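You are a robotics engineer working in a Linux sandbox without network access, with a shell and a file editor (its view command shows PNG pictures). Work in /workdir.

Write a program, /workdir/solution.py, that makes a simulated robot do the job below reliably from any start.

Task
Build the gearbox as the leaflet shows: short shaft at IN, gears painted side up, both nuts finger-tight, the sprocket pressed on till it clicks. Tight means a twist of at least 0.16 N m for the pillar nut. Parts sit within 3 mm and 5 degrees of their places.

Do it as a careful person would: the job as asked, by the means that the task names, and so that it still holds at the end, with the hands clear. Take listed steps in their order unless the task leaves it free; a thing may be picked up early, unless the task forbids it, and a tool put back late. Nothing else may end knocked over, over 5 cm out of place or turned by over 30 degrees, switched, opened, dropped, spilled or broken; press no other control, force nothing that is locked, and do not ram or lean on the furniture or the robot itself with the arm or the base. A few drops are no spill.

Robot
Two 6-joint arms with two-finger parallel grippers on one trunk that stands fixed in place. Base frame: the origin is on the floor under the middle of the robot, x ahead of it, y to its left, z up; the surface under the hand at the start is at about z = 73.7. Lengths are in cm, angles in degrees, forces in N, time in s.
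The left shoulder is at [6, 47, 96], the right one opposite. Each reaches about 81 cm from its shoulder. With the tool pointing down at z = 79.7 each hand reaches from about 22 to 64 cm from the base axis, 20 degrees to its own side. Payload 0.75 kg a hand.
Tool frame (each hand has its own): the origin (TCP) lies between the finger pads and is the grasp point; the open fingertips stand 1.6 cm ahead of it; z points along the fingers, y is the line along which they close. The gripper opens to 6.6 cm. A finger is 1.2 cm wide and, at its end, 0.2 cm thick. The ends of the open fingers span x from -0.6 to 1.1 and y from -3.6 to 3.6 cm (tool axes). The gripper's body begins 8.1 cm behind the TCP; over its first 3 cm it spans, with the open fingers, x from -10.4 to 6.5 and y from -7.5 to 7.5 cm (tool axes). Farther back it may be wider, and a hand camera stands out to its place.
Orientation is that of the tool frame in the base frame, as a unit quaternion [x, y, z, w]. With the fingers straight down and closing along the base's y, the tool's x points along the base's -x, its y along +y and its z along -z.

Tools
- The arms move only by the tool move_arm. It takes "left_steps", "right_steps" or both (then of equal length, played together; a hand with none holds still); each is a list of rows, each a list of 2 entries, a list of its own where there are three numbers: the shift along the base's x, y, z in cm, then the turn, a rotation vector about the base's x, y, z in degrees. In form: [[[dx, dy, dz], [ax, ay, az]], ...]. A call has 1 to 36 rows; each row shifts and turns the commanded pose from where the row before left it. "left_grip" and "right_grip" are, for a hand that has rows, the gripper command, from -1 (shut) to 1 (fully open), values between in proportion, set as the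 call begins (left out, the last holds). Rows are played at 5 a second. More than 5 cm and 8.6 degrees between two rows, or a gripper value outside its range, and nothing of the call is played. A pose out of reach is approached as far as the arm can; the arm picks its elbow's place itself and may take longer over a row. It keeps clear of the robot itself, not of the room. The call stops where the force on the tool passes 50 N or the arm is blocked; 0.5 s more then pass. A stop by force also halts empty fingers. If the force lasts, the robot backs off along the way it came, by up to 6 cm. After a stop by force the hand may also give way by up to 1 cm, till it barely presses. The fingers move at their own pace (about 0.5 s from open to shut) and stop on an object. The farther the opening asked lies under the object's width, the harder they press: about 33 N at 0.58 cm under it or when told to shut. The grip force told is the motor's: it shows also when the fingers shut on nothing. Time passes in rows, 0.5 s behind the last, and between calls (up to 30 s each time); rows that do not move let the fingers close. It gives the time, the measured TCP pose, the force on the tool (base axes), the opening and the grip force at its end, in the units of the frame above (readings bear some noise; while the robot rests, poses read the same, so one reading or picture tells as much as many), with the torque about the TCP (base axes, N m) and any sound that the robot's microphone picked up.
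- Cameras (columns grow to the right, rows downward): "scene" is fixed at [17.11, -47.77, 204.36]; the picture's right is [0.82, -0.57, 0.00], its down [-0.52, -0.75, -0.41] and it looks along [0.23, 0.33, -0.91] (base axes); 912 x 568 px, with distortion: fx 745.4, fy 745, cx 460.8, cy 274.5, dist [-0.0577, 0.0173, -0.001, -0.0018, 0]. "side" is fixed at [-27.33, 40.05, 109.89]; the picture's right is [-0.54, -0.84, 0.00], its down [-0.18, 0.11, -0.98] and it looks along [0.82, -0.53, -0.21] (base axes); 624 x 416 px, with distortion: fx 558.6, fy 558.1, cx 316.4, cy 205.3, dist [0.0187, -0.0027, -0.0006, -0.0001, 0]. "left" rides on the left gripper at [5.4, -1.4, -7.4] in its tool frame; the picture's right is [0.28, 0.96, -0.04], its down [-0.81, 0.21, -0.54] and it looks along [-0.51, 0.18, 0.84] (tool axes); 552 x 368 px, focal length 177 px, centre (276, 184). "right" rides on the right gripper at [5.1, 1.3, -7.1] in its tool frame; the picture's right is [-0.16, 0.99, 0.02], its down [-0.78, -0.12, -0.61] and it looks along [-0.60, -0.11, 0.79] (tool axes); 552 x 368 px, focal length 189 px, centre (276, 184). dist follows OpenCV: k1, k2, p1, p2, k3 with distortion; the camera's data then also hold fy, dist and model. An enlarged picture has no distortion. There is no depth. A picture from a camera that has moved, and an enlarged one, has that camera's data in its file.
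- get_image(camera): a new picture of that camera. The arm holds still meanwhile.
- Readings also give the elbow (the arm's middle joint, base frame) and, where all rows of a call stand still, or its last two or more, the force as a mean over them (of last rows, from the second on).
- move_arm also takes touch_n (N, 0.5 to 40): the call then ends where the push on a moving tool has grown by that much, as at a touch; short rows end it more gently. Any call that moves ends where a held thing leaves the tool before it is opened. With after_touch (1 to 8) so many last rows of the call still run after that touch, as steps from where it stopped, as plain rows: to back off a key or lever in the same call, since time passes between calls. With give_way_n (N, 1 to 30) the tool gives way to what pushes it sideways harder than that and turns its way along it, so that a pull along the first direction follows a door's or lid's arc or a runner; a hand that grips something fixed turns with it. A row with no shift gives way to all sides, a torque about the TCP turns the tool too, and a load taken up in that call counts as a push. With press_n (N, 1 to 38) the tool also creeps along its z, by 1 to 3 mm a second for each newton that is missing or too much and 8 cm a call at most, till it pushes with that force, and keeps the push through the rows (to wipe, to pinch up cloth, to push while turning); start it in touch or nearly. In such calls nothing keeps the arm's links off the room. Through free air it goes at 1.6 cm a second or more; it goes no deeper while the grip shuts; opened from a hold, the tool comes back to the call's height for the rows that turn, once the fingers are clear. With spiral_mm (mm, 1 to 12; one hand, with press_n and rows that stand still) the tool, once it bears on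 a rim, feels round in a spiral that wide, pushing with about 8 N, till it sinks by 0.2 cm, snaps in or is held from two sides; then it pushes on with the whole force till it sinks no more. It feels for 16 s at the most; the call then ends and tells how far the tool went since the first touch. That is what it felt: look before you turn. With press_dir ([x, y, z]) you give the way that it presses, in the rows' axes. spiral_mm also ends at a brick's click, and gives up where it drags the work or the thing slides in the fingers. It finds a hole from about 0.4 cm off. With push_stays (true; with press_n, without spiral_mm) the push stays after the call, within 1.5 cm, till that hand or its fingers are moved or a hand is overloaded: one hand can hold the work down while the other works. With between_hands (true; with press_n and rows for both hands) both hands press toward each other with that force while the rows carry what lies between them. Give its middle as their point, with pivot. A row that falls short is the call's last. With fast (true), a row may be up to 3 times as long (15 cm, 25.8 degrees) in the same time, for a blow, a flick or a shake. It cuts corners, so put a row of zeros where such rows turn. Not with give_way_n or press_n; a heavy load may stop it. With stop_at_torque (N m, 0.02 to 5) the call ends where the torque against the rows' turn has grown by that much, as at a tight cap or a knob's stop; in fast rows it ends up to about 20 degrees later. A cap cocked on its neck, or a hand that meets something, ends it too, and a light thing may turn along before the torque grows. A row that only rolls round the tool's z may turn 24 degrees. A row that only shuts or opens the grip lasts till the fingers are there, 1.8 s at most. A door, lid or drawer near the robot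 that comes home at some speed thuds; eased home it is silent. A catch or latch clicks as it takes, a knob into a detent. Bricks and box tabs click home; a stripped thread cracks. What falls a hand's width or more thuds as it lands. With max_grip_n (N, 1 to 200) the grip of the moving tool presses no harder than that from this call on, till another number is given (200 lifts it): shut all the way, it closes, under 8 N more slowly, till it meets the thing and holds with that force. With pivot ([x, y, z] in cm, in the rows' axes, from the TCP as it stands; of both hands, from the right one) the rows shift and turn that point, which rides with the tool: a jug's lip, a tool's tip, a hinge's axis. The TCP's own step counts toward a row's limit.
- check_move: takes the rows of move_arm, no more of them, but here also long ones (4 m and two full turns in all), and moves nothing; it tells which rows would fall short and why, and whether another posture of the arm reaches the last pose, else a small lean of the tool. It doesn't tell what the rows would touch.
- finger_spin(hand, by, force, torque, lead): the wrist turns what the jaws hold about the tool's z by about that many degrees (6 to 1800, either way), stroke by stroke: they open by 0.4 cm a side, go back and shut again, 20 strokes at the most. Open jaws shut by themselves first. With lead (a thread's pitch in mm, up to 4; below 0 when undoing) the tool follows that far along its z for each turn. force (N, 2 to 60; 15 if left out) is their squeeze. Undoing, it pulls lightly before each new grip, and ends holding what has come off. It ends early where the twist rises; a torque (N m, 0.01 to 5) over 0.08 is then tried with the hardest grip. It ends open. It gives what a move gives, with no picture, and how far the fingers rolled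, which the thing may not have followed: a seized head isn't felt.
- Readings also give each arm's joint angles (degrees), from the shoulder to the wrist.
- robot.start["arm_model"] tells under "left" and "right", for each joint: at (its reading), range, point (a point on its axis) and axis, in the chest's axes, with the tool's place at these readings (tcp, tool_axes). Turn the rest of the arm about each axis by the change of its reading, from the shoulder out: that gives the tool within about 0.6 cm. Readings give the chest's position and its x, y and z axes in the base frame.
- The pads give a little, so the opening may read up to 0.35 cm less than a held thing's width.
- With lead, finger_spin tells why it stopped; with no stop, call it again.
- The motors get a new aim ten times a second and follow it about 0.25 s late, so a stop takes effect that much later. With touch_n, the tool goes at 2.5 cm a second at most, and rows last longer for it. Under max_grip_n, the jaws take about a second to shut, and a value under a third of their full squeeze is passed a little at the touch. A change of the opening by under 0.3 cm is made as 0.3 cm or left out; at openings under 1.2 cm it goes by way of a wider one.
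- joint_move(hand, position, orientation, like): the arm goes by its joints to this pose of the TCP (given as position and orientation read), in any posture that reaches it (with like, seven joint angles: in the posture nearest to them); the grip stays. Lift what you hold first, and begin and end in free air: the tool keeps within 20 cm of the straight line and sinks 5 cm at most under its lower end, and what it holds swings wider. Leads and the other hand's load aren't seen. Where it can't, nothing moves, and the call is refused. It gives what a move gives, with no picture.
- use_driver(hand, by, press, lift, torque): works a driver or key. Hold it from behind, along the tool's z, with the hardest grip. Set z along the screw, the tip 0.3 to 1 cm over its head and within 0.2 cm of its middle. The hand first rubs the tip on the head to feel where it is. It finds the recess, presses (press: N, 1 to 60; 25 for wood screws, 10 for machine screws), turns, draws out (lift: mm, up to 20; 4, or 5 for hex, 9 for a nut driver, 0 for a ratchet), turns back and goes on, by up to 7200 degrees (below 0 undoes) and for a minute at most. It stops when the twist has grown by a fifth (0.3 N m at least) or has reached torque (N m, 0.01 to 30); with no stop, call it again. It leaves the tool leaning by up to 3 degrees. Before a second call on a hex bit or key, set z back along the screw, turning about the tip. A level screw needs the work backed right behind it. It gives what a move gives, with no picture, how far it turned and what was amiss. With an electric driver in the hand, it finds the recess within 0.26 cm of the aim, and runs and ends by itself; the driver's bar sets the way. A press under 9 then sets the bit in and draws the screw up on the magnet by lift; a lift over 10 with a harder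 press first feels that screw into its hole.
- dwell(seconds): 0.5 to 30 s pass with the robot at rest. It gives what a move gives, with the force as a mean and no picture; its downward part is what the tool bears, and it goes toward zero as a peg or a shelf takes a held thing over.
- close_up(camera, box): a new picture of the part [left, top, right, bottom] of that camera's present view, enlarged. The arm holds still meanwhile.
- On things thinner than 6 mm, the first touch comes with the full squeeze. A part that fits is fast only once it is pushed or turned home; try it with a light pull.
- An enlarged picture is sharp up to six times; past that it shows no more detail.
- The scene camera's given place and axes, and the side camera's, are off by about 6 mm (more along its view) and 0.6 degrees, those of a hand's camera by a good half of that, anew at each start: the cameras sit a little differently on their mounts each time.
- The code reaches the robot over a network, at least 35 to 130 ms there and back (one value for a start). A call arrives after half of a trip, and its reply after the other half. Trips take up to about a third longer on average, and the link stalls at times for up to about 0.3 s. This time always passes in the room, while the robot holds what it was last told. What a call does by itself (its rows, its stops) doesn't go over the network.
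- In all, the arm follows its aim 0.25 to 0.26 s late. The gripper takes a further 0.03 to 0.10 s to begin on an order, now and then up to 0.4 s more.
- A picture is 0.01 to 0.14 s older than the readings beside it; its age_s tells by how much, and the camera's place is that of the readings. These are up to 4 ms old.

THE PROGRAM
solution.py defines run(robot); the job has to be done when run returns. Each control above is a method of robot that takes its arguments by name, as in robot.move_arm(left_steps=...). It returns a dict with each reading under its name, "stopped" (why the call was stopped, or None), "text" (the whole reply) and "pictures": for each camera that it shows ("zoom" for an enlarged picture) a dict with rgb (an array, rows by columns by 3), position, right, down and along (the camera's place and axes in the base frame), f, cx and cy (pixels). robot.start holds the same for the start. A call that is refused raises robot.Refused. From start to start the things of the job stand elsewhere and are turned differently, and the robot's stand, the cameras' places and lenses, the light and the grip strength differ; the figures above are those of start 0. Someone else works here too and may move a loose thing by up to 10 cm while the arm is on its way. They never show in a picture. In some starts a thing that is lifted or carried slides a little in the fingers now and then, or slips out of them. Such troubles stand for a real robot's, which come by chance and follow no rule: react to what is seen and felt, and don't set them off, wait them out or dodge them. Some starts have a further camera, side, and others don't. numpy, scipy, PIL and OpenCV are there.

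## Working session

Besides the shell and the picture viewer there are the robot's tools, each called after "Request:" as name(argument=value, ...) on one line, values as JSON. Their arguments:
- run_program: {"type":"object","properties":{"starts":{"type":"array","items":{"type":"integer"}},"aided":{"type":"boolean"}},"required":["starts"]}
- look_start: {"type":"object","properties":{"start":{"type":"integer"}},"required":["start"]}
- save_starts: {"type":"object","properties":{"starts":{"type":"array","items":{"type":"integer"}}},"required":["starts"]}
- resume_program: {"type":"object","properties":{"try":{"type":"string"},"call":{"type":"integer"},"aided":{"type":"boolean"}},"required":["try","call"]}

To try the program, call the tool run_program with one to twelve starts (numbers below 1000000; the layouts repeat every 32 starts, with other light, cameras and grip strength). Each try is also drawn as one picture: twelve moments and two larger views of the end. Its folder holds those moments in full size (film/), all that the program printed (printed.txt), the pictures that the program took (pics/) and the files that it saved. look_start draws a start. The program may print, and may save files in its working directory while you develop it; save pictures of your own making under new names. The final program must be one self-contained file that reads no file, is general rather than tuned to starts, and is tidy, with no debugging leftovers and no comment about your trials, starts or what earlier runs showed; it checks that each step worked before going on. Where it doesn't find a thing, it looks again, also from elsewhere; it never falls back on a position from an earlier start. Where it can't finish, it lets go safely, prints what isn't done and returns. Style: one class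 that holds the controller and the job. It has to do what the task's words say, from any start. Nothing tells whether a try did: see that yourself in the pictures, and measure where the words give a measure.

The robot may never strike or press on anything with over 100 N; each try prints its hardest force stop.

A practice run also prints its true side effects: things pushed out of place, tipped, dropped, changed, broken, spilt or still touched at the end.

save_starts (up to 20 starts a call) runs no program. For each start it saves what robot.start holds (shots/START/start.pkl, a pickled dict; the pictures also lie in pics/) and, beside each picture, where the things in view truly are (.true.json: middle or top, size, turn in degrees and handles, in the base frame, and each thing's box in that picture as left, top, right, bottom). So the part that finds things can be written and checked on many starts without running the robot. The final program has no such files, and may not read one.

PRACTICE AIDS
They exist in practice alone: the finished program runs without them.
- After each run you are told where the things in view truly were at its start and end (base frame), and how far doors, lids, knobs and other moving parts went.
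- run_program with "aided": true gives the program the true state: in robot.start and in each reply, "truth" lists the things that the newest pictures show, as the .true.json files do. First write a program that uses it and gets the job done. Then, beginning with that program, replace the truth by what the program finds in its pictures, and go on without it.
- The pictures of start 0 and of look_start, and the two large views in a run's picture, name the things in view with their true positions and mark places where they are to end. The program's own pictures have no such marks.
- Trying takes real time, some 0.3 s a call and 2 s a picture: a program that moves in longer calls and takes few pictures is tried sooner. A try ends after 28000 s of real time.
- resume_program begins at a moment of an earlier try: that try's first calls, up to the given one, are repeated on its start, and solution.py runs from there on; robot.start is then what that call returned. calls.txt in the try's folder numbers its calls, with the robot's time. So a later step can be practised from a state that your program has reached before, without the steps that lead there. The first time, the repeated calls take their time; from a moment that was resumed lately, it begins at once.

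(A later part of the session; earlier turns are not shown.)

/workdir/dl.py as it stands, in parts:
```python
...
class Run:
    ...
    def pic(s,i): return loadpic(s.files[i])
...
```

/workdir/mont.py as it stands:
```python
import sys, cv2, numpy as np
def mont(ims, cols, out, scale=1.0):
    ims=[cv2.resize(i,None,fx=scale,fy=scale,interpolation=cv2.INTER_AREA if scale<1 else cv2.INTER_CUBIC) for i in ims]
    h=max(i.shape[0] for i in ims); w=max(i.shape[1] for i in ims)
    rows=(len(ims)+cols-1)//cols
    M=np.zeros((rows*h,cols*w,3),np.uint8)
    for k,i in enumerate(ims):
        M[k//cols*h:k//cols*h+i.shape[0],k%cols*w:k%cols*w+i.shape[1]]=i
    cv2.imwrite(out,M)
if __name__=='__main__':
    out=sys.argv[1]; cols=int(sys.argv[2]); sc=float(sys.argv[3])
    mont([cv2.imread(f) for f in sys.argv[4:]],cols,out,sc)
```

```bash
cd /workdir; grep -h -B1 -A1 REPLY runs/008*/out.txt | cut -c1-260; python3 - <<'E'
from dl import *
ims=[]
for s in (1,5,8,10,14,18):
    r=Run(f'runs/008_start{s}'); ims.append(r.pic(0)['rgb'][:,:,::-1])
mont(ims,3,'tmp/a.png',0.6)
E
```

```text
90 p52 ('small blue gear', 'right', [51.4, -4.1, 75.0]) 30 [-0.12  0.3  -0.05] [0.12 0.01 0.2 ] [-0.07  0.29 -0.37 -0.    0.08 -0.32]
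94 p55 REPLY stopped in row 14 (right hand): the force on the tool passed its limit at 52 N (the readings are from after the stop); the commanded pose is now the measured one ['stops so far: 1, the hardest at 52 N', 'stopped in row 14 (right hand): the force o
95 p55 REPLY stopped in row 10 (right hand): the force on the tool passed its limit at 56 N (the readings are from after the stop); the commanded pose is now the measured one ['stops so far: 2, the hardest at 56 N', 'stopped in row 10 (right hand): the force o
95 p55 ('large blue gear', 'right', [39.1, -19.8, 75.0]) 30 [ 7.99  8.2  -0.46] [ 7.88  8.69 -1.04] [  7.1   11.93 -19.45  -4.9  -10.07  26.81]
99 p58 REPLY None ['stops so far: 2, the hardest at 56 N']
100 p58 REPLY None ['stops so far: 2, the hardest at 56 N']
100 p58 ('ball bearing', 'right', [49.6, -41.6, 74.9]) 30 [ 1.03 11.87 -0.14] [-0.57  7.46  0.52] [ 19.61   9.84 -14.1    5.57 -23.5   35.06]
104 p61 REPLY None ['stops so far: 2, the hardest at 56 N']
105 p61 REPLY None ['stops so far: 2, the hardest at 56 N']
105 p61 ('bearing plate', 'right', [34.1, -9.5, 74.9]) 30 [ 8.5  -4.68 -2.33] [ 5.64 -2.26 -2.5 ] [ 14.01  18.39 -26.65 -16.12 -13.96  48.58]
109 p64 REPLY None ['stops so far: 2, the hardest at 56 N']
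110 p64 REPLY None ['stops so far: 2, the hardest at 56 N']
110 p64 ('chain sprocket', 'right', [56.5, -28.6, 75.0]) 30 [-1.12  4.32 -0.41] [-0.13  3.22  0.54] [ 20.72  18.52 -27.24 -27.73 -17.66  64.26]
114 p67 REPLY None ['stops so far: 2, the hardest at 56 N']
115 p67 REPLY None ['stops so far: 2, the hardest at 56 N']
116 p67 REPLY None ['stops so far: 2, the hardest at 56 N']
116 p67 wall 96.52467823028564
--
30 p20 ('housing', 'left') 30 [ 0.08 -0.06  0.02] [ 0.07 -0.02 -0.01] [ 0.02  0.03 -0.17  0.09 -0.03  0.08]
35 p23 REPLY stopped in row 8 (left hand): the arm was blocked (hand on something outside); the commanded pose is now the measured one ['stops so far: 1', 'stopped in row 8 (left hand): the arm was blocked (hand on something outside); the commanded pose is now
35 p23 ('short shaft', 'left', [63.6, 21.9, 78.7]) 30 [-3.68 -6.55 -0.17] [-3.9  -6.7  -0.05] [ 6.43 -0.07  0.28  2.43  1.02 -0.56]
39 p26 REPLY None ['stops so far: 1']
40 p26 REPLY None ['stops so far: 1']
40 p26 ('long shaft', 'left', [62.4, 16.6, 79.5]) 30 [-2.51 -2.52 -0.07] [-2.43 -2.46 -0.14] [ 9.06 -0.42  0.58  3.25  3.86 -0.21]
44 p29 REPLY stopped in row 10 (left hand): the force on the tool passed its limit at 50 N (the readings are from after the stop); the commanded pose is now the measured one ['stops so far: 2, the hardest at 50 N', 'stopped in row 10 (left hand): the force on 
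45 p29 REPLY None ['stops so far: 2, the hardest at 50 N']
45 p29 ('small red gear', 'left', [52.6, 16.8, 74.9]) 30 [ 4.74 -2.18  0.29] [ 2.78 -0.69 -1.04] [ 9.15  5.88 -9.51  0.62  5.01  2.54]
49 p32 REPLY None ['stops so far: 2, the hardest at 50 N']
50 p32 REPLY None ['stops so far: 2, the hardest at 50 N']
50 p32 ('small blue gear', 'left', [49.8, 25.0, 74.9]) 30 [-0.8  -1.12 -0.81] [-0.64 -0.51 -0.54] [11.05  5.96 -8.08 -0.52  2.4   5.07]
54 p35 REPLY None ['stops so far: 2, the hardest at 50 N']
55 p35 REPLY None ['stops so far: 2, the hardest at 50 N']
55 p35 ('bearing plate', 'left', [34.6, 6.3, 74.8]) 30 [ 4.29 -1.34 -0.24] [ 2.23 -0.7  -0.54] [  8.74  10.83 -15.52  -1.09   5.39   4.74]
59 p38 REPLY None ['stops so far: 2, the hardest at 50 N']
60 p38 REPLY None ['stops so far: 2, the hardest at 50 N']
60 p38 ('pillar nut', 'left', [36.3, 27.0, 74.9]) 30 [-4.46 -3.62 -1.  ] [-2.9  -1.63 -0.49] [ 15.74   8.43 -10.3    0.41   0.41   8.99]
64 p41 REPLY None ['stops so far: 2, the hardest at 50 N']
65 p41 REPLY None ['stops so far: 2, the hardest at 50 N']
66 p41 REPLY None ['stops so far: 2, the hardest at 50 N']
66 p41 ('pillar nut', 'left', [59.3, 4.7, 74.9]) 30 [4.8  8.45 1.36] [2.12 4.53 1.46] [  8.73  11.81 -20.39   1.8   10.93   0.9 ]
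70 p44 REPLY None ['stops so far: 2, the hardest at 50 N']
71 p44 REPLY None ['stops so far: 2, the hardest at 50 N']
71 p44 ('chain sprocket', 'left', [44.8, 10.1, 75.0]) 30 [-2.68  2.89 -1.18] [-1.42  1.41 -0.65] [  8.76   8.44 -12.98   1.53   7.71  -1.12]
75 p47 REPLY None ['stops so far: 2, the hardest at 50 N']
76 p47 REPLY None ['stops so far: 2, the hardest at 50 N']
77 p47 REPLY None ['stops so far: 2, the hardest at 50 N']
78 p47 REPLY None ['stops so far: 2, the hardest at 50 N']
79 p47 REPLY None ['stops so far: 2, the hardest at 50 N']
80 p47 REPLY None ['stops so far: 2, the hardest at 50 N']
81 p47 REPLY None ['stops so far: 2, the hardest at 50 N']
81 p47 ('housing', 'right') 30 [0.02 0.29 0.1 ] [-0.06  0.33  0.18] [ 0.11  0.9  -1.72 -0.12  0.57  0.91]
85 p50 REPLY None ['stops so far: 2, the hardest at 50 N']
86 p50 REPLY None ['stops so far: 2, the hardest at 50 N']
86 p50 ('housing', 'right') 30 [ 0.1  -0.04  0.08] [-0.02 -0.19 -0.02] [ 0.03  0.86 -1.68 -0.18  0.62  0.91]
90 p53 REPLY None ['stops so far: 2, the hardest at 50 N']
91 p53 REPLY None ['stops so far: 2, the hardest at 50 N']
91 p53 ('housing', 'right') 30 [-0.08 -0.    0.01] [-0.16 -0.03 -0.11] [ 0.1   0.72 -1.33 -0.2   0.46  0.98]
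95 p56 REPLY None ['stops so far: 2, the hardest at 50 N']
96 p56 REPLY None ['stops so far: 2, the hardest at 50 N']
96 p56 ('large red gear', 'right', [44.7, -13.8, 74.9]) 30 [-0.03 -0.1   0.  ] [-0.08 -0.19 -0.1 ] [ 0.09  0.5  -0.85 -0.26  0.02  0.96]
100 p59 REPLY None ['stops so far: 2, the hardest at 50 N']
101 p59 REPLY None ['stops so far: 2, the hardest at 50 N']
101 p59 ('large yellow gear', 'right', [49.7, -23.6, 74.9]) 30 [-0.    0.11  0.12] [-0.08  0.08  0.07] [ 0.28  0.36 -0.83 -0.54  0.01  1.36]
105 p62 REPLY None ['stops so far: 2, the hardest at 50 N']
106 p62 REPLY None ['stops so far: 2, the hardest at 50 N']
106 p62 ('small yellow gear', 'right', [59.2, -7.6, 74.9]) 30 [-0.   -0.03 -0.24] [-0.12  0.03 -0.2 ] [ 0.25  0.69 -1.13 -0.41  0.41  1.16]
110 p65 REPLY None ['stops so far: 2, the hardest at 50 N']
111 p65 REPLY None ['stops so far: 2, the hardest at 50 N']
111 p65 ('large blue gear', 'right', [30.6, -10.8, 74.9]) 30 [0.09 0.02 0.13] [-0.04 -0.09 -0.04] [ 0.12  0.59 -1.01 -0.14  0.36  1.01]
115 p68 REPLY None ['stops so far: 2, the hardest at 50 N']
116 p68 REPLY None ['stops so far: 2, the hardest at 50 N']
116 p68 ('ball bearing', 'right', [55.8, -30.1, 74.9]) 30 [-0.32  0.42 -0.03] [-0.14  0.16  0.  ] [ 0.53  0.43 -0.76 -0.32  0.36  1.19]
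120 p71 REPLY None ['stops so far: 2, the hardest at 50 N']
121 p71 REPLY None ['stops so far: 2, the hardest at 50 N']
121 p71 ('ball bearing', 'right', [42.3, -1.7, 74.9]) 30 [ 0.13 -0.17 -0.08] [0.14 0.   0.05] [ 0.42  0.41 -0.66 -0.4   0.11  1.31]
125 p74 REPLY None ['stops so far: 2, the hardest at 50 N']
126 p74 REPLY None ['stops so far: 2, the hardest at 50 N']
127 p74 REPLY None ['stops so far: 2, the hardest at 50 N']
127 p74 wall 95.47901487350464
--
114 p67 ('ball bearing', 'right', [52.3, -8.7, 74.6]) 30 [-0.1  -0.05 -0.01] [0.01 0.02 0.04] [ 0.02  0.04  0.19  0.09 -0.17 -0.27]
118 p70 REPLY stopped in row 9 (right hand): the force on the tool passed its limit at 50 N (the readings are from after the stop); the commanded pose is now the measured one ['stops so far: 1, the hardest at 50 N', 'stopped in row 9 (right hand): the force on
119 p70 REPLY None ['stops so far: 1, the hardest at 50 N']
119 p70 ('chain sprocket', 'right', [33.3, -11.6, 74.7]) 30 [14.04  2.59  0.34] [6.93 0.82 0.54] [ -4.15   6.51 -11.57  -1.28  -9.55  24.57]
123 p73 REPLY None ['stops so far: 1, the hardest at 50 N']
124 p73 REPLY None ['stops so far: 1, the hardest at 50 N']
125 p73 REPLY None ['stops so far: 1, the hardest at 50 N']
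125 p73 wall 87.36176466941833
```

View /workdir/tmp/a.png

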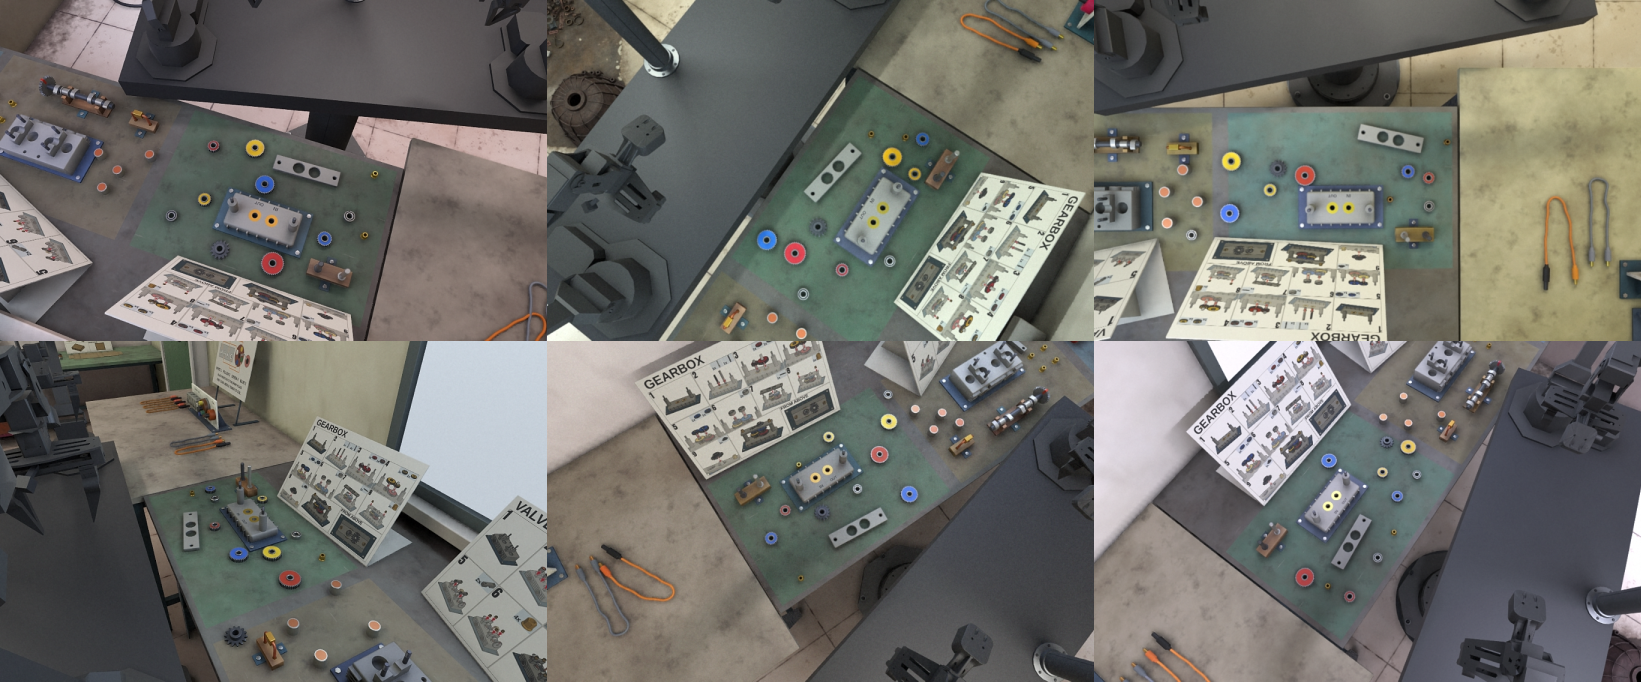

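```bash
cd /workdir && ls && cat build.py && for f in src/*.py; do echo "=== $f"; cat $f; done
```

```text
build.py
cal.py
core.py
dev
dl.py
explib.py
mont.py
pics
runs
shots
solution.py
src
start0
stats.py
t1.py
t2.py
t3.py
t4.py
tmp
import sys,glob
fs=sorted(glob.glob('/workdir/src/*.py'))
if len(sys.argv)>1: fs=fs[:-1]+['/workdir/dev/dev.py',f'/workdir/dev/{sys.argv[1]}.py']
open('/workdir/solution.py','w').write(''.join(open(f).read() for f in fs))
open('/workdir/core.py','w').write(''.join(open(f).read() for f in sorted(glob.glob('/workdir/src/*.py'))))
=== src/10_head.py
"""Builds the gearbox of the leaflet.  Lengths are in cm, angles in degrees.

The housing lies at the edge of the arms' reach, so parts are held with the tool leaning about its
closing line and the hand camera on top, from where it looks straight down on the fingertips.  The
arms' readings are only a first guess: every grasp and every fit is lined up by matching the edges
of the parts and of the housing in the hand camera's pictures.
"""
from types import SimpleNamespace as Record

import cv2
import numpy as np
from scipy import ndimage
from scipy.spatial.transform import Rotation

SIDE = {"left": 1, "right": -1}
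UP = np.array([0.0, 0.0, 1.0])

=== src/20_math.py

def turn(vector):
    return cv2.Rodrigues(np.radians(np.asarray(vector, float)))[0]


def turn_of(matrix):
    return Rotation.from_matrix(matrix[:3, :3]).as_rotvec(degrees=True)


def pose(place=(0, 0, 0), axes=np.eye(3)):
    frame = np.eye(4)
    frame[:3, :3], frame[:3, 3] = axes, place
    return frame


def about_y(angle):
    return pose(axes=turn([0, angle, 0]))


def about_z(angle):
    return pose(axes=turn([0, 0, angle]))


def inverse(frame):
    return pose(-frame[:3, :3].T @ frame[:3, 3], frame[:3, :3].T)


def carry(frame, points):
    return np.asarray(points, float) @ frame[:3, :3].T + frame[:3, 3]


def raised(frame, height):
    return pose(UP * height) @ frame


def heading(vector):
    return np.degrees(np.arctan2(vector[1], vector[0]))


def wrap(angle, period=360):
    return (angle + period / 2) % period - period / 2


def length(vectors):
    return np.linalg.norm(vectors, axis=-1)


def between(first, second, share):
    """The pose that lies a share of the way from the first pose to the second."""
    swing = turn_of(second @ inverse(first))
    place = first[:3, 3] + share * (second[:3, 3] - first[:3, 3])
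    return pose(place, turn(share * swing) @ first[:3, :3])

=== src/25_edges.py

# An edge model has a row for each sample: its point, its tangent (the inside lies to the left, seen
# from above) and the colour mix in which the inside is the brighter side.
ANY, LIGHT, DARK = (0, 0, 0), (0.33, 0.34, 0.33), (-0.33, -0.34, -0.33)
RED, YELLOW, BLUE = (0.7, -0.4, -0.3), (0.45, 0.25, -0.7), (-0.45, -0.25, 0.7)


def edge_rows(points, tangents, tone):
    return np.hstack([points, np.broadcast_to(tangents, points.shape), np.broadcast_to(tone, points.shape)])


def circle(radius, z, tone=ANY, centre=(0, 0), count=36):
    angle = np.arange(count) * 2 * np.pi / count
    out = np.stack([np.cos(angle), np.sin(angle), 0 * angle], 1)
    return edge_rows(radius * out + [*centre, z], np.cross(UP, out), tone)


def line(start, end, tone=ANY, count=10):
    start, end = np.array(start, float), np.array(end, float)
    shares = (np.arange(count)[:, None] + 0.5) / count
    return edge_rows(start + shares * (end - start), (end - start) / length(end - start), tone)


def oblong(half_x, half_y, z, tone=ANY, centre=(0, 0), trim=0.0, counts=(10, 20)):
    rows = []
    for sign in (1, -1):
        for ends, count in zip(([[half_x - trim, half_y], [trim - half_x, half_y]],
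                                [[half_x, trim - half_y], [half_x, half_y - trim]]), counts):
            rows.append(line(*[(*(sign * np.array(end) + centre), z) for end in ends], tone, count))
    return np.vstack(rows)


def flanks(radius, low, high, eye, tone=ANY, centre=(0, 0), count=8):
    """The two outlines of an upright cylinder."""
    toward = eye[:2] - centre
    spread = np.degrees(np.arccos(min(1.0, radius / max(length(toward), 1e-6))))
    rows = []
    for sign, ends in ((1, (low, high)), (-1, (high, low))):
        foot = turn([0, 0, heading(toward) + sign * spread])[:2, 0] * radius + centre
        rows.append(line((*foot, ends[0]), (*foot, ends[1]), tone, count if spread > 25 else 0))
    return np.vstack(rows)


def solid(x, y, radius, low, high, half=(0, 0), yaw=0):
    """An upright prism: a rectangle of the given half sides, grown all round by the radius."""
    return np.array([x, y, radius, low, high, *half, yaw], float)


def outside(solids, points):
    """How far the points lie beside and above each solid, with the solids along the last axis."""
    x, y, radius, _, high, half_x, half_y, yaw = np.transpose(solids)
    dx, dy = points[..., 0] - x, points[..., 1] - y
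    cos, sin = np.cos(np.radians(yaw)), np.sin(np.radians(yaw))
    u, v = np.abs(cos * dx + sin * dy) - half_x, np.abs(cos * dy - sin * dx) - half_y
    beside = np.hypot(np.maximum(u, 0), np.maximum(v, 0)) + np.minimum(np.maximum(u, v), 0) - radius
    return beside, points[..., 2] - high


def in_sight(rows, eye, solids):
    """The rows of an edge model that no solid hides."""
    if not len(solids):
        return rows
    solids = np.array(solids)
    start, ray = rows[:, None, :3], (eye - rows[:, :3])[:, None]
    low, high = (np.clip((solids[:, k] - start[..., 2]) / ray[..., 2], 0, 1) for k in (3, 4))
    shares = low + np.linspace(0, 1, 9)[:, None, None] * (high - low)
    beside = outside(solids, start + shares[..., None] * ray)[0]
    return rows[~((beside < -0.02) & (high - low > 0.004)).any((0, 2))]


def view_of(picture):
    axes = np.stack([picture["right"], picture["down"], picture["along"]], 1)
    image = cv2.GaussianBlur(picture["rgb"].astype(np.float32), (0, 0), 0.8)
    return Record(image=image, frame=pose(picture["position"], Rotation.from_matrix(axes).as_matrix()),
                  focal=np.array([picture["f"], picture.get("fy", picture["f"])]),
                  centre=np.array([picture["cx"], picture["cy"]]) - 0.5,
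                  usable=np.ones(image.shape[:2], np.uint8))


def project(view, points):
    """Pixels of points that are given in the camera's frame."""
    return points[..., :2] / np.maximum(points[..., 2:], 0.3) * view.focal + view.centre


def sample(image, pixels):
    flat = pixels.reshape(-1, pixels.shape[-2], 2).astype(np.float32)
    values = cv2.remap(image, flat, None, cv2.INTER_LINEAR, borderMode=cv2.BORDER_REPLICATE)
    return values.reshape(pixels.shape[:-1] + image.shape[2:])


def visible(view, pixels, margin=3):
    height, width = view.usable.shape
    inside = (pixels > margin).all(-1) & (pixels < [width - 1 - margin, height - 1 - margin]).all(-1)
    index = np.clip(np.round(pixels), 0, [width - 1, height - 1]).astype(int)
    return inside & (view.usable[index[..., 1], index[..., 0]] > 0)


def draw_model(view, rows, frame):
    """Pixels, outward normals and rows of the model's samples that lie in the usable picture."""
    points = carry(frame, rows[:, :3])
    pixels = project(view, points)
    along = project(view, points + 0.01 * rows[:, 3:6] @ frame[:3, :3].T) - pixels
    along /= length(along)[:, None] + 1e-9
    keep = visible(view, pixels) & (points[:, 2] > 1)
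    return pixels[keep], along[keep, ::-1] * [-1, 1], rows[keep]


def contrast(change, tones):
    """Strength of colour changes in the wanted mix; any change counts where no mix is given."""
    return np.where(tones.any(-1), (change * tones).sum(-1), 0.58 * length(change))


def find_edges(view, pixels, normals, tones, reach):
    """Offset along each normal to the likeliest edge, and its strength."""
    steps = np.arange(-int(reach) - 2, int(reach) + 3)
    across = np.array([-2.0, 0.0, 2.0])[:, None, None, None] * (normals[:, ::-1] * [1, -1])[:, None]
    colours = sample(view.image, pixels[:, None] + steps[:, None] * normals[:, None] + across).mean(0)
    response = contrast(colours[:, :-2] - colours[:, 2:], tones[:, None])
    left, middle, right = response[:, :-2], response[:, 1:-1], response[:, 2:]
    peaks = np.where((middle >= left) & (middle > right), np.maximum(middle, 0), 0)
    best = np.argmax(np.sqrt(peaks) * np.exp(-(steps[2:-2] / reach) ** 2), 1)
    left, middle, right, peak = (a[np.arange(len(best)), best] for a in (left, middle, right, peaks))
    return steps[2:-2][best] + np.clip(0.5 * (right - left) / (2 * middle - left - right + 1e-6), -0.5, 0.5), peak


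def fit_edges(views, model, frame, freedom, reaches=(8, 5, 3, 2), prior=None):
    """Refines a thing's pose in the camera's frame.  `model` gives its edges as seen from a point, and
    `freedom` says how far it may shift and turn from the prior, along and about its own axes."""
    prior = frame if prior is None else prior
    pull = np.diag(1 / np.square(freedom))
    support, normal_matrix = 0.0, pull
    for reach in reaches:
        rows = model(inverse(frame)[:3, 3])
        slopes, offsets, strengths = [np.zeros((0, 6))], [[]], [[]]
        for view in views:
            pixels, normals, seen = draw_model(view, rows, frame)
            if not len(seen):
                continue
            offset, strength = find_edges(view, pixels, normals, seen[:, 6:9], reach)
            points = carry(frame, seen[:, :3])
            side = normals * view.focal / points[:, 2:]
            way = np.column_stack([side, -(side * points[:, :2]).sum(1) / points[:, 2]]) @ frame[:3, :3]
            slopes.append(np.hstack([way, np.radians(np.cross(seen[:, :3], way))]))
            offsets.append(offset)
            strengths.append(strength)
        slopes, offsets, strengths = np.vstack(slopes), np.hstack(offsets), np.hstack(strengths)
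        if len(offsets) < 12:
            return Record(frame=frame, support=0.0, count=0, spread=np.array(freedom, float))
        drift = inverse(prior) @ frame
        drift = np.r_[drift[:3, 3], turn_of(drift)]
        step = np.zeros(6)
        for width in (reach, 0.6 * reach, 0.4 * reach, 0.3 * reach):
            weights = 0.5 * strengths ** 2 / (strengths ** 2 + 60) / (1 + ((offsets - slopes @ step) / width) ** 2) ** 2
            normal_matrix = slopes.T * weights @ slopes + pull
            step = np.linalg.solve(normal_matrix, slopes.T @ (weights * offsets) - pull @ drift)
        frame = frame @ pose(step[:3], turn(step[3:]))
        support = np.mean((np.abs(offsets - slopes @ step) < 1.0) & (strengths > 4))
    return Record(frame=frame, support=support, count=len(offsets),
                  spread=np.sqrt(np.diag(np.linalg.inv(normal_matrix))))

=== src/40_motion.py

class GearboxBuilder:
    def __init__(self, robot):
        self.robot = robot
        self.state = robot.start
        self.arms = {hand: self.describe_arm(hand) for hand in SIDE}

    # ------------------------------------------------------------------ arms

    def call(self, name, **arguments):
        reply = getattr(self.robot, name)(**arguments)
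        if "left_position" in reply:
            self.state = reply
        return reply

    def describe_arm(self, hand):
        model = self.robot.start["arm_model"][hand]
        points = np.array(model["point"])
        upper = points[3] - points[1]
        arm = Record(
            hand=hand, side=SIDE[hand], shoulder=points[1] + self.state["chest position"],
            limits=np.delete(model["range"], 2, 0), upper=length(upper), fore=length(points[5] - points[3]),
            wrist=length(model["tcp"] - points[5]),
            crank=np.degrees(np.arccos(upper[2] / length(upper))) - model["at"][1],
            bias=np.zeros(6), slack=np.zeros(6))
        arm.crank = 11.23
        angles = self.angles(arm)
        arm.command = self.forward(arm, angles - 0.85 * self.give(arm, angles)[0])
        return arm

    def reading(self, arm):
        axes = Rotation.from_quat(self.state[arm.hand + "_orientation"]).as_matrix()
        return pose(self.state[arm.hand + "_position"], axes)

    def angles(self, arm):
        solved = self.solve(arm, self.reading(arm))
        return np.delete(self.state[arm.hand + "_joint angles"], 2) if solved is None else solved

    def opening(self, arm):
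        return self.state[arm.hand + "_opening"]

    @staticmethod
    def links(arm, angles):
        """Frames of the shoulder, elbow, wrist and tool."""
        shoulder = pose(arm.shoulder) @ about_z(-arm.side * angles[0])
        elbow = shoulder @ about_y(angles[1] + arm.crank) @ pose(UP * arm.upper)
        wrist = elbow @ about_y(angles[2] - arm.crank) @ pose(UP * arm.fore) @ about_z(-arm.side * angles[3])
        tool = wrist @ about_y(angles[4]) @ pose(UP * arm.wrist) @ about_z(-arm.side * angles[5])
        return shoulder, elbow, wrist, tool

    def forward(self, arm, angles):
        return self.links(arm, angles)[3]

    @staticmethod
    def solve(arm, tool):
        """Joint angles that put the tool at a pose, or None beyond reach."""
        wrist = tool[:3, 3] - arm.wrist * tool[:3, 2] - arm.shoulder
        span = length(wrist)
        if not 8 < span < arm.upper + arm.fore:
            return None
        bend = np.arccos((span ** 2 - arm.upper ** 2 - arm.fore ** 2) / (2 * arm.upper * arm.fore))
        rise = np.arccos((span ** 2 + arm.upper ** 2 - arm.fore ** 2) / (2 * arm.upper * span))
        upper, bend = np.degrees([np.arccos(wrist[2] / span) - rise, bend])
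        rest = (about_z(heading(wrist)) @ about_y(upper + bend)).T @ tool
        return np.array([-arm.side * heading(wrist), upper - arm.crank, bend + arm.crank,
                         -arm.side * heading(rest[:2, 2]), np.degrees(np.arccos(np.clip(rest[2, 2], -1, 1))),
                         -arm.side * heading([-rest[2, 0], rest[2, 1]])])

    def give(self, arm, angles):
        """How far each joint sags under the arm's weight, and the half width of its friction band."""
        shoulder, elbow, wrist, tool = self.links(arm, angles)
        pitch = shoulder[:3, 1]
        upper, fore, hand = (np.cross(UP, b[:3, 3] - a[:3, 3])
                             for a, b in ((shoulder, elbow), (elbow, wrist), (wrist, tool)))
        load = (upper + 0.7 * fore + 0.22 * hand) @ pitch / 50
        sag = [0, 1.43 * load, 0.022 * (fore + 0.32 * hand) @ pitch,
               -0.02 * arm.side * hand @ wrist[:3, 2], 0.012 * hand @ wrist[:3, 1], 0]
        return np.array(sag), np.array([0.27, 0.2 + 0.67 * abs(load), 0.35, 0.17, 0.12, 0.25])

    def play(self, arm, path, grip=None, free=True, **options):
        """Moves the joints along a path, aiming past it by as much as sag and friction hold them back."""
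        before = previous = self.angles(arm)
        rows = []
        for angles in path:
            sag, band = self.give(arm, angles)
            arm.slack = np.clip(0.5 * arm.slack + (angles - previous) / 0.08, -1, 1)
            previous = angles
            aim = self.forward(arm, angles - sag - arm.bias + band * arm.slack)
            shift, swing = aim[:3, 3] - arm.command[:3, 3], turn_of(aim @ inverse(arm.command))
            pieces = int(max(length(shift) / 4.8, length(swing) / 8.4)) + 1
            rows += [[(shift / pieces).tolist(), (swing / pieces).tolist()]] * pieces
            arm.command = aim
        if grip is not None:
            options[arm.hand + "_grip"] = float(np.clip(grip / 3.3 - 1, -1, 1))
        for first in range(0, len(rows), 36):
            reply = self.call("move_arm", **{arm.hand + "_steps": rows[first:first + 36]}, **options)
        if free:
            after = self.angles(arm)
            strain = after - previous - band * arm.slack
            beyond = strain - np.clip(strain, -band, band)
            driven = np.abs(arm.slack) > 0.9
            arm.bias = arm.bias + np.where(driven, 0.5 * (after - previous), 0.5 * beyond)
        return reply

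    def swing_to(self, arm, target, **options):
        """Moves by the joints to a set of joint angles."""
        now = self.angles(arm)
        count = int(np.abs(target - now) @ [1.6, 1.4, 1.0, 0.7, 0.7, 0.7] / 7) + 2
        shares = np.linspace(0, 1, count + 1)[1:]
        return self.play(arm, [now + share * (target - now) for share in shares], **options)

    def slide_to(self, arm, target, step=1.0, **options):
        """Moves the tool's reading along a straight line."""
        now = self.reading(arm)
        count = int(max(length(target[:3, 3] - now[:3, 3]) / step, length(turn_of(target @ inverse(now))) / 5)) + 1
        path = [self.solve(arm, between(now, target, share)) for share in np.linspace(0, 1, count + 1)[1:]]
        return self.play(arm, path, **options)

    def set_grip(self, arm, width, **options):
        options[arm.hand + "_grip"] = float(np.clip(width / 3.3 - 1, -1, 1))
        return self.call("move_arm", **{arm.hand + "_steps": [[[0, 0, 0], [0, 0, 0]]] * 2}, **options)

=== src/99_tail.py

def run(robot):
    GearboxBuilder(robot).build()
```

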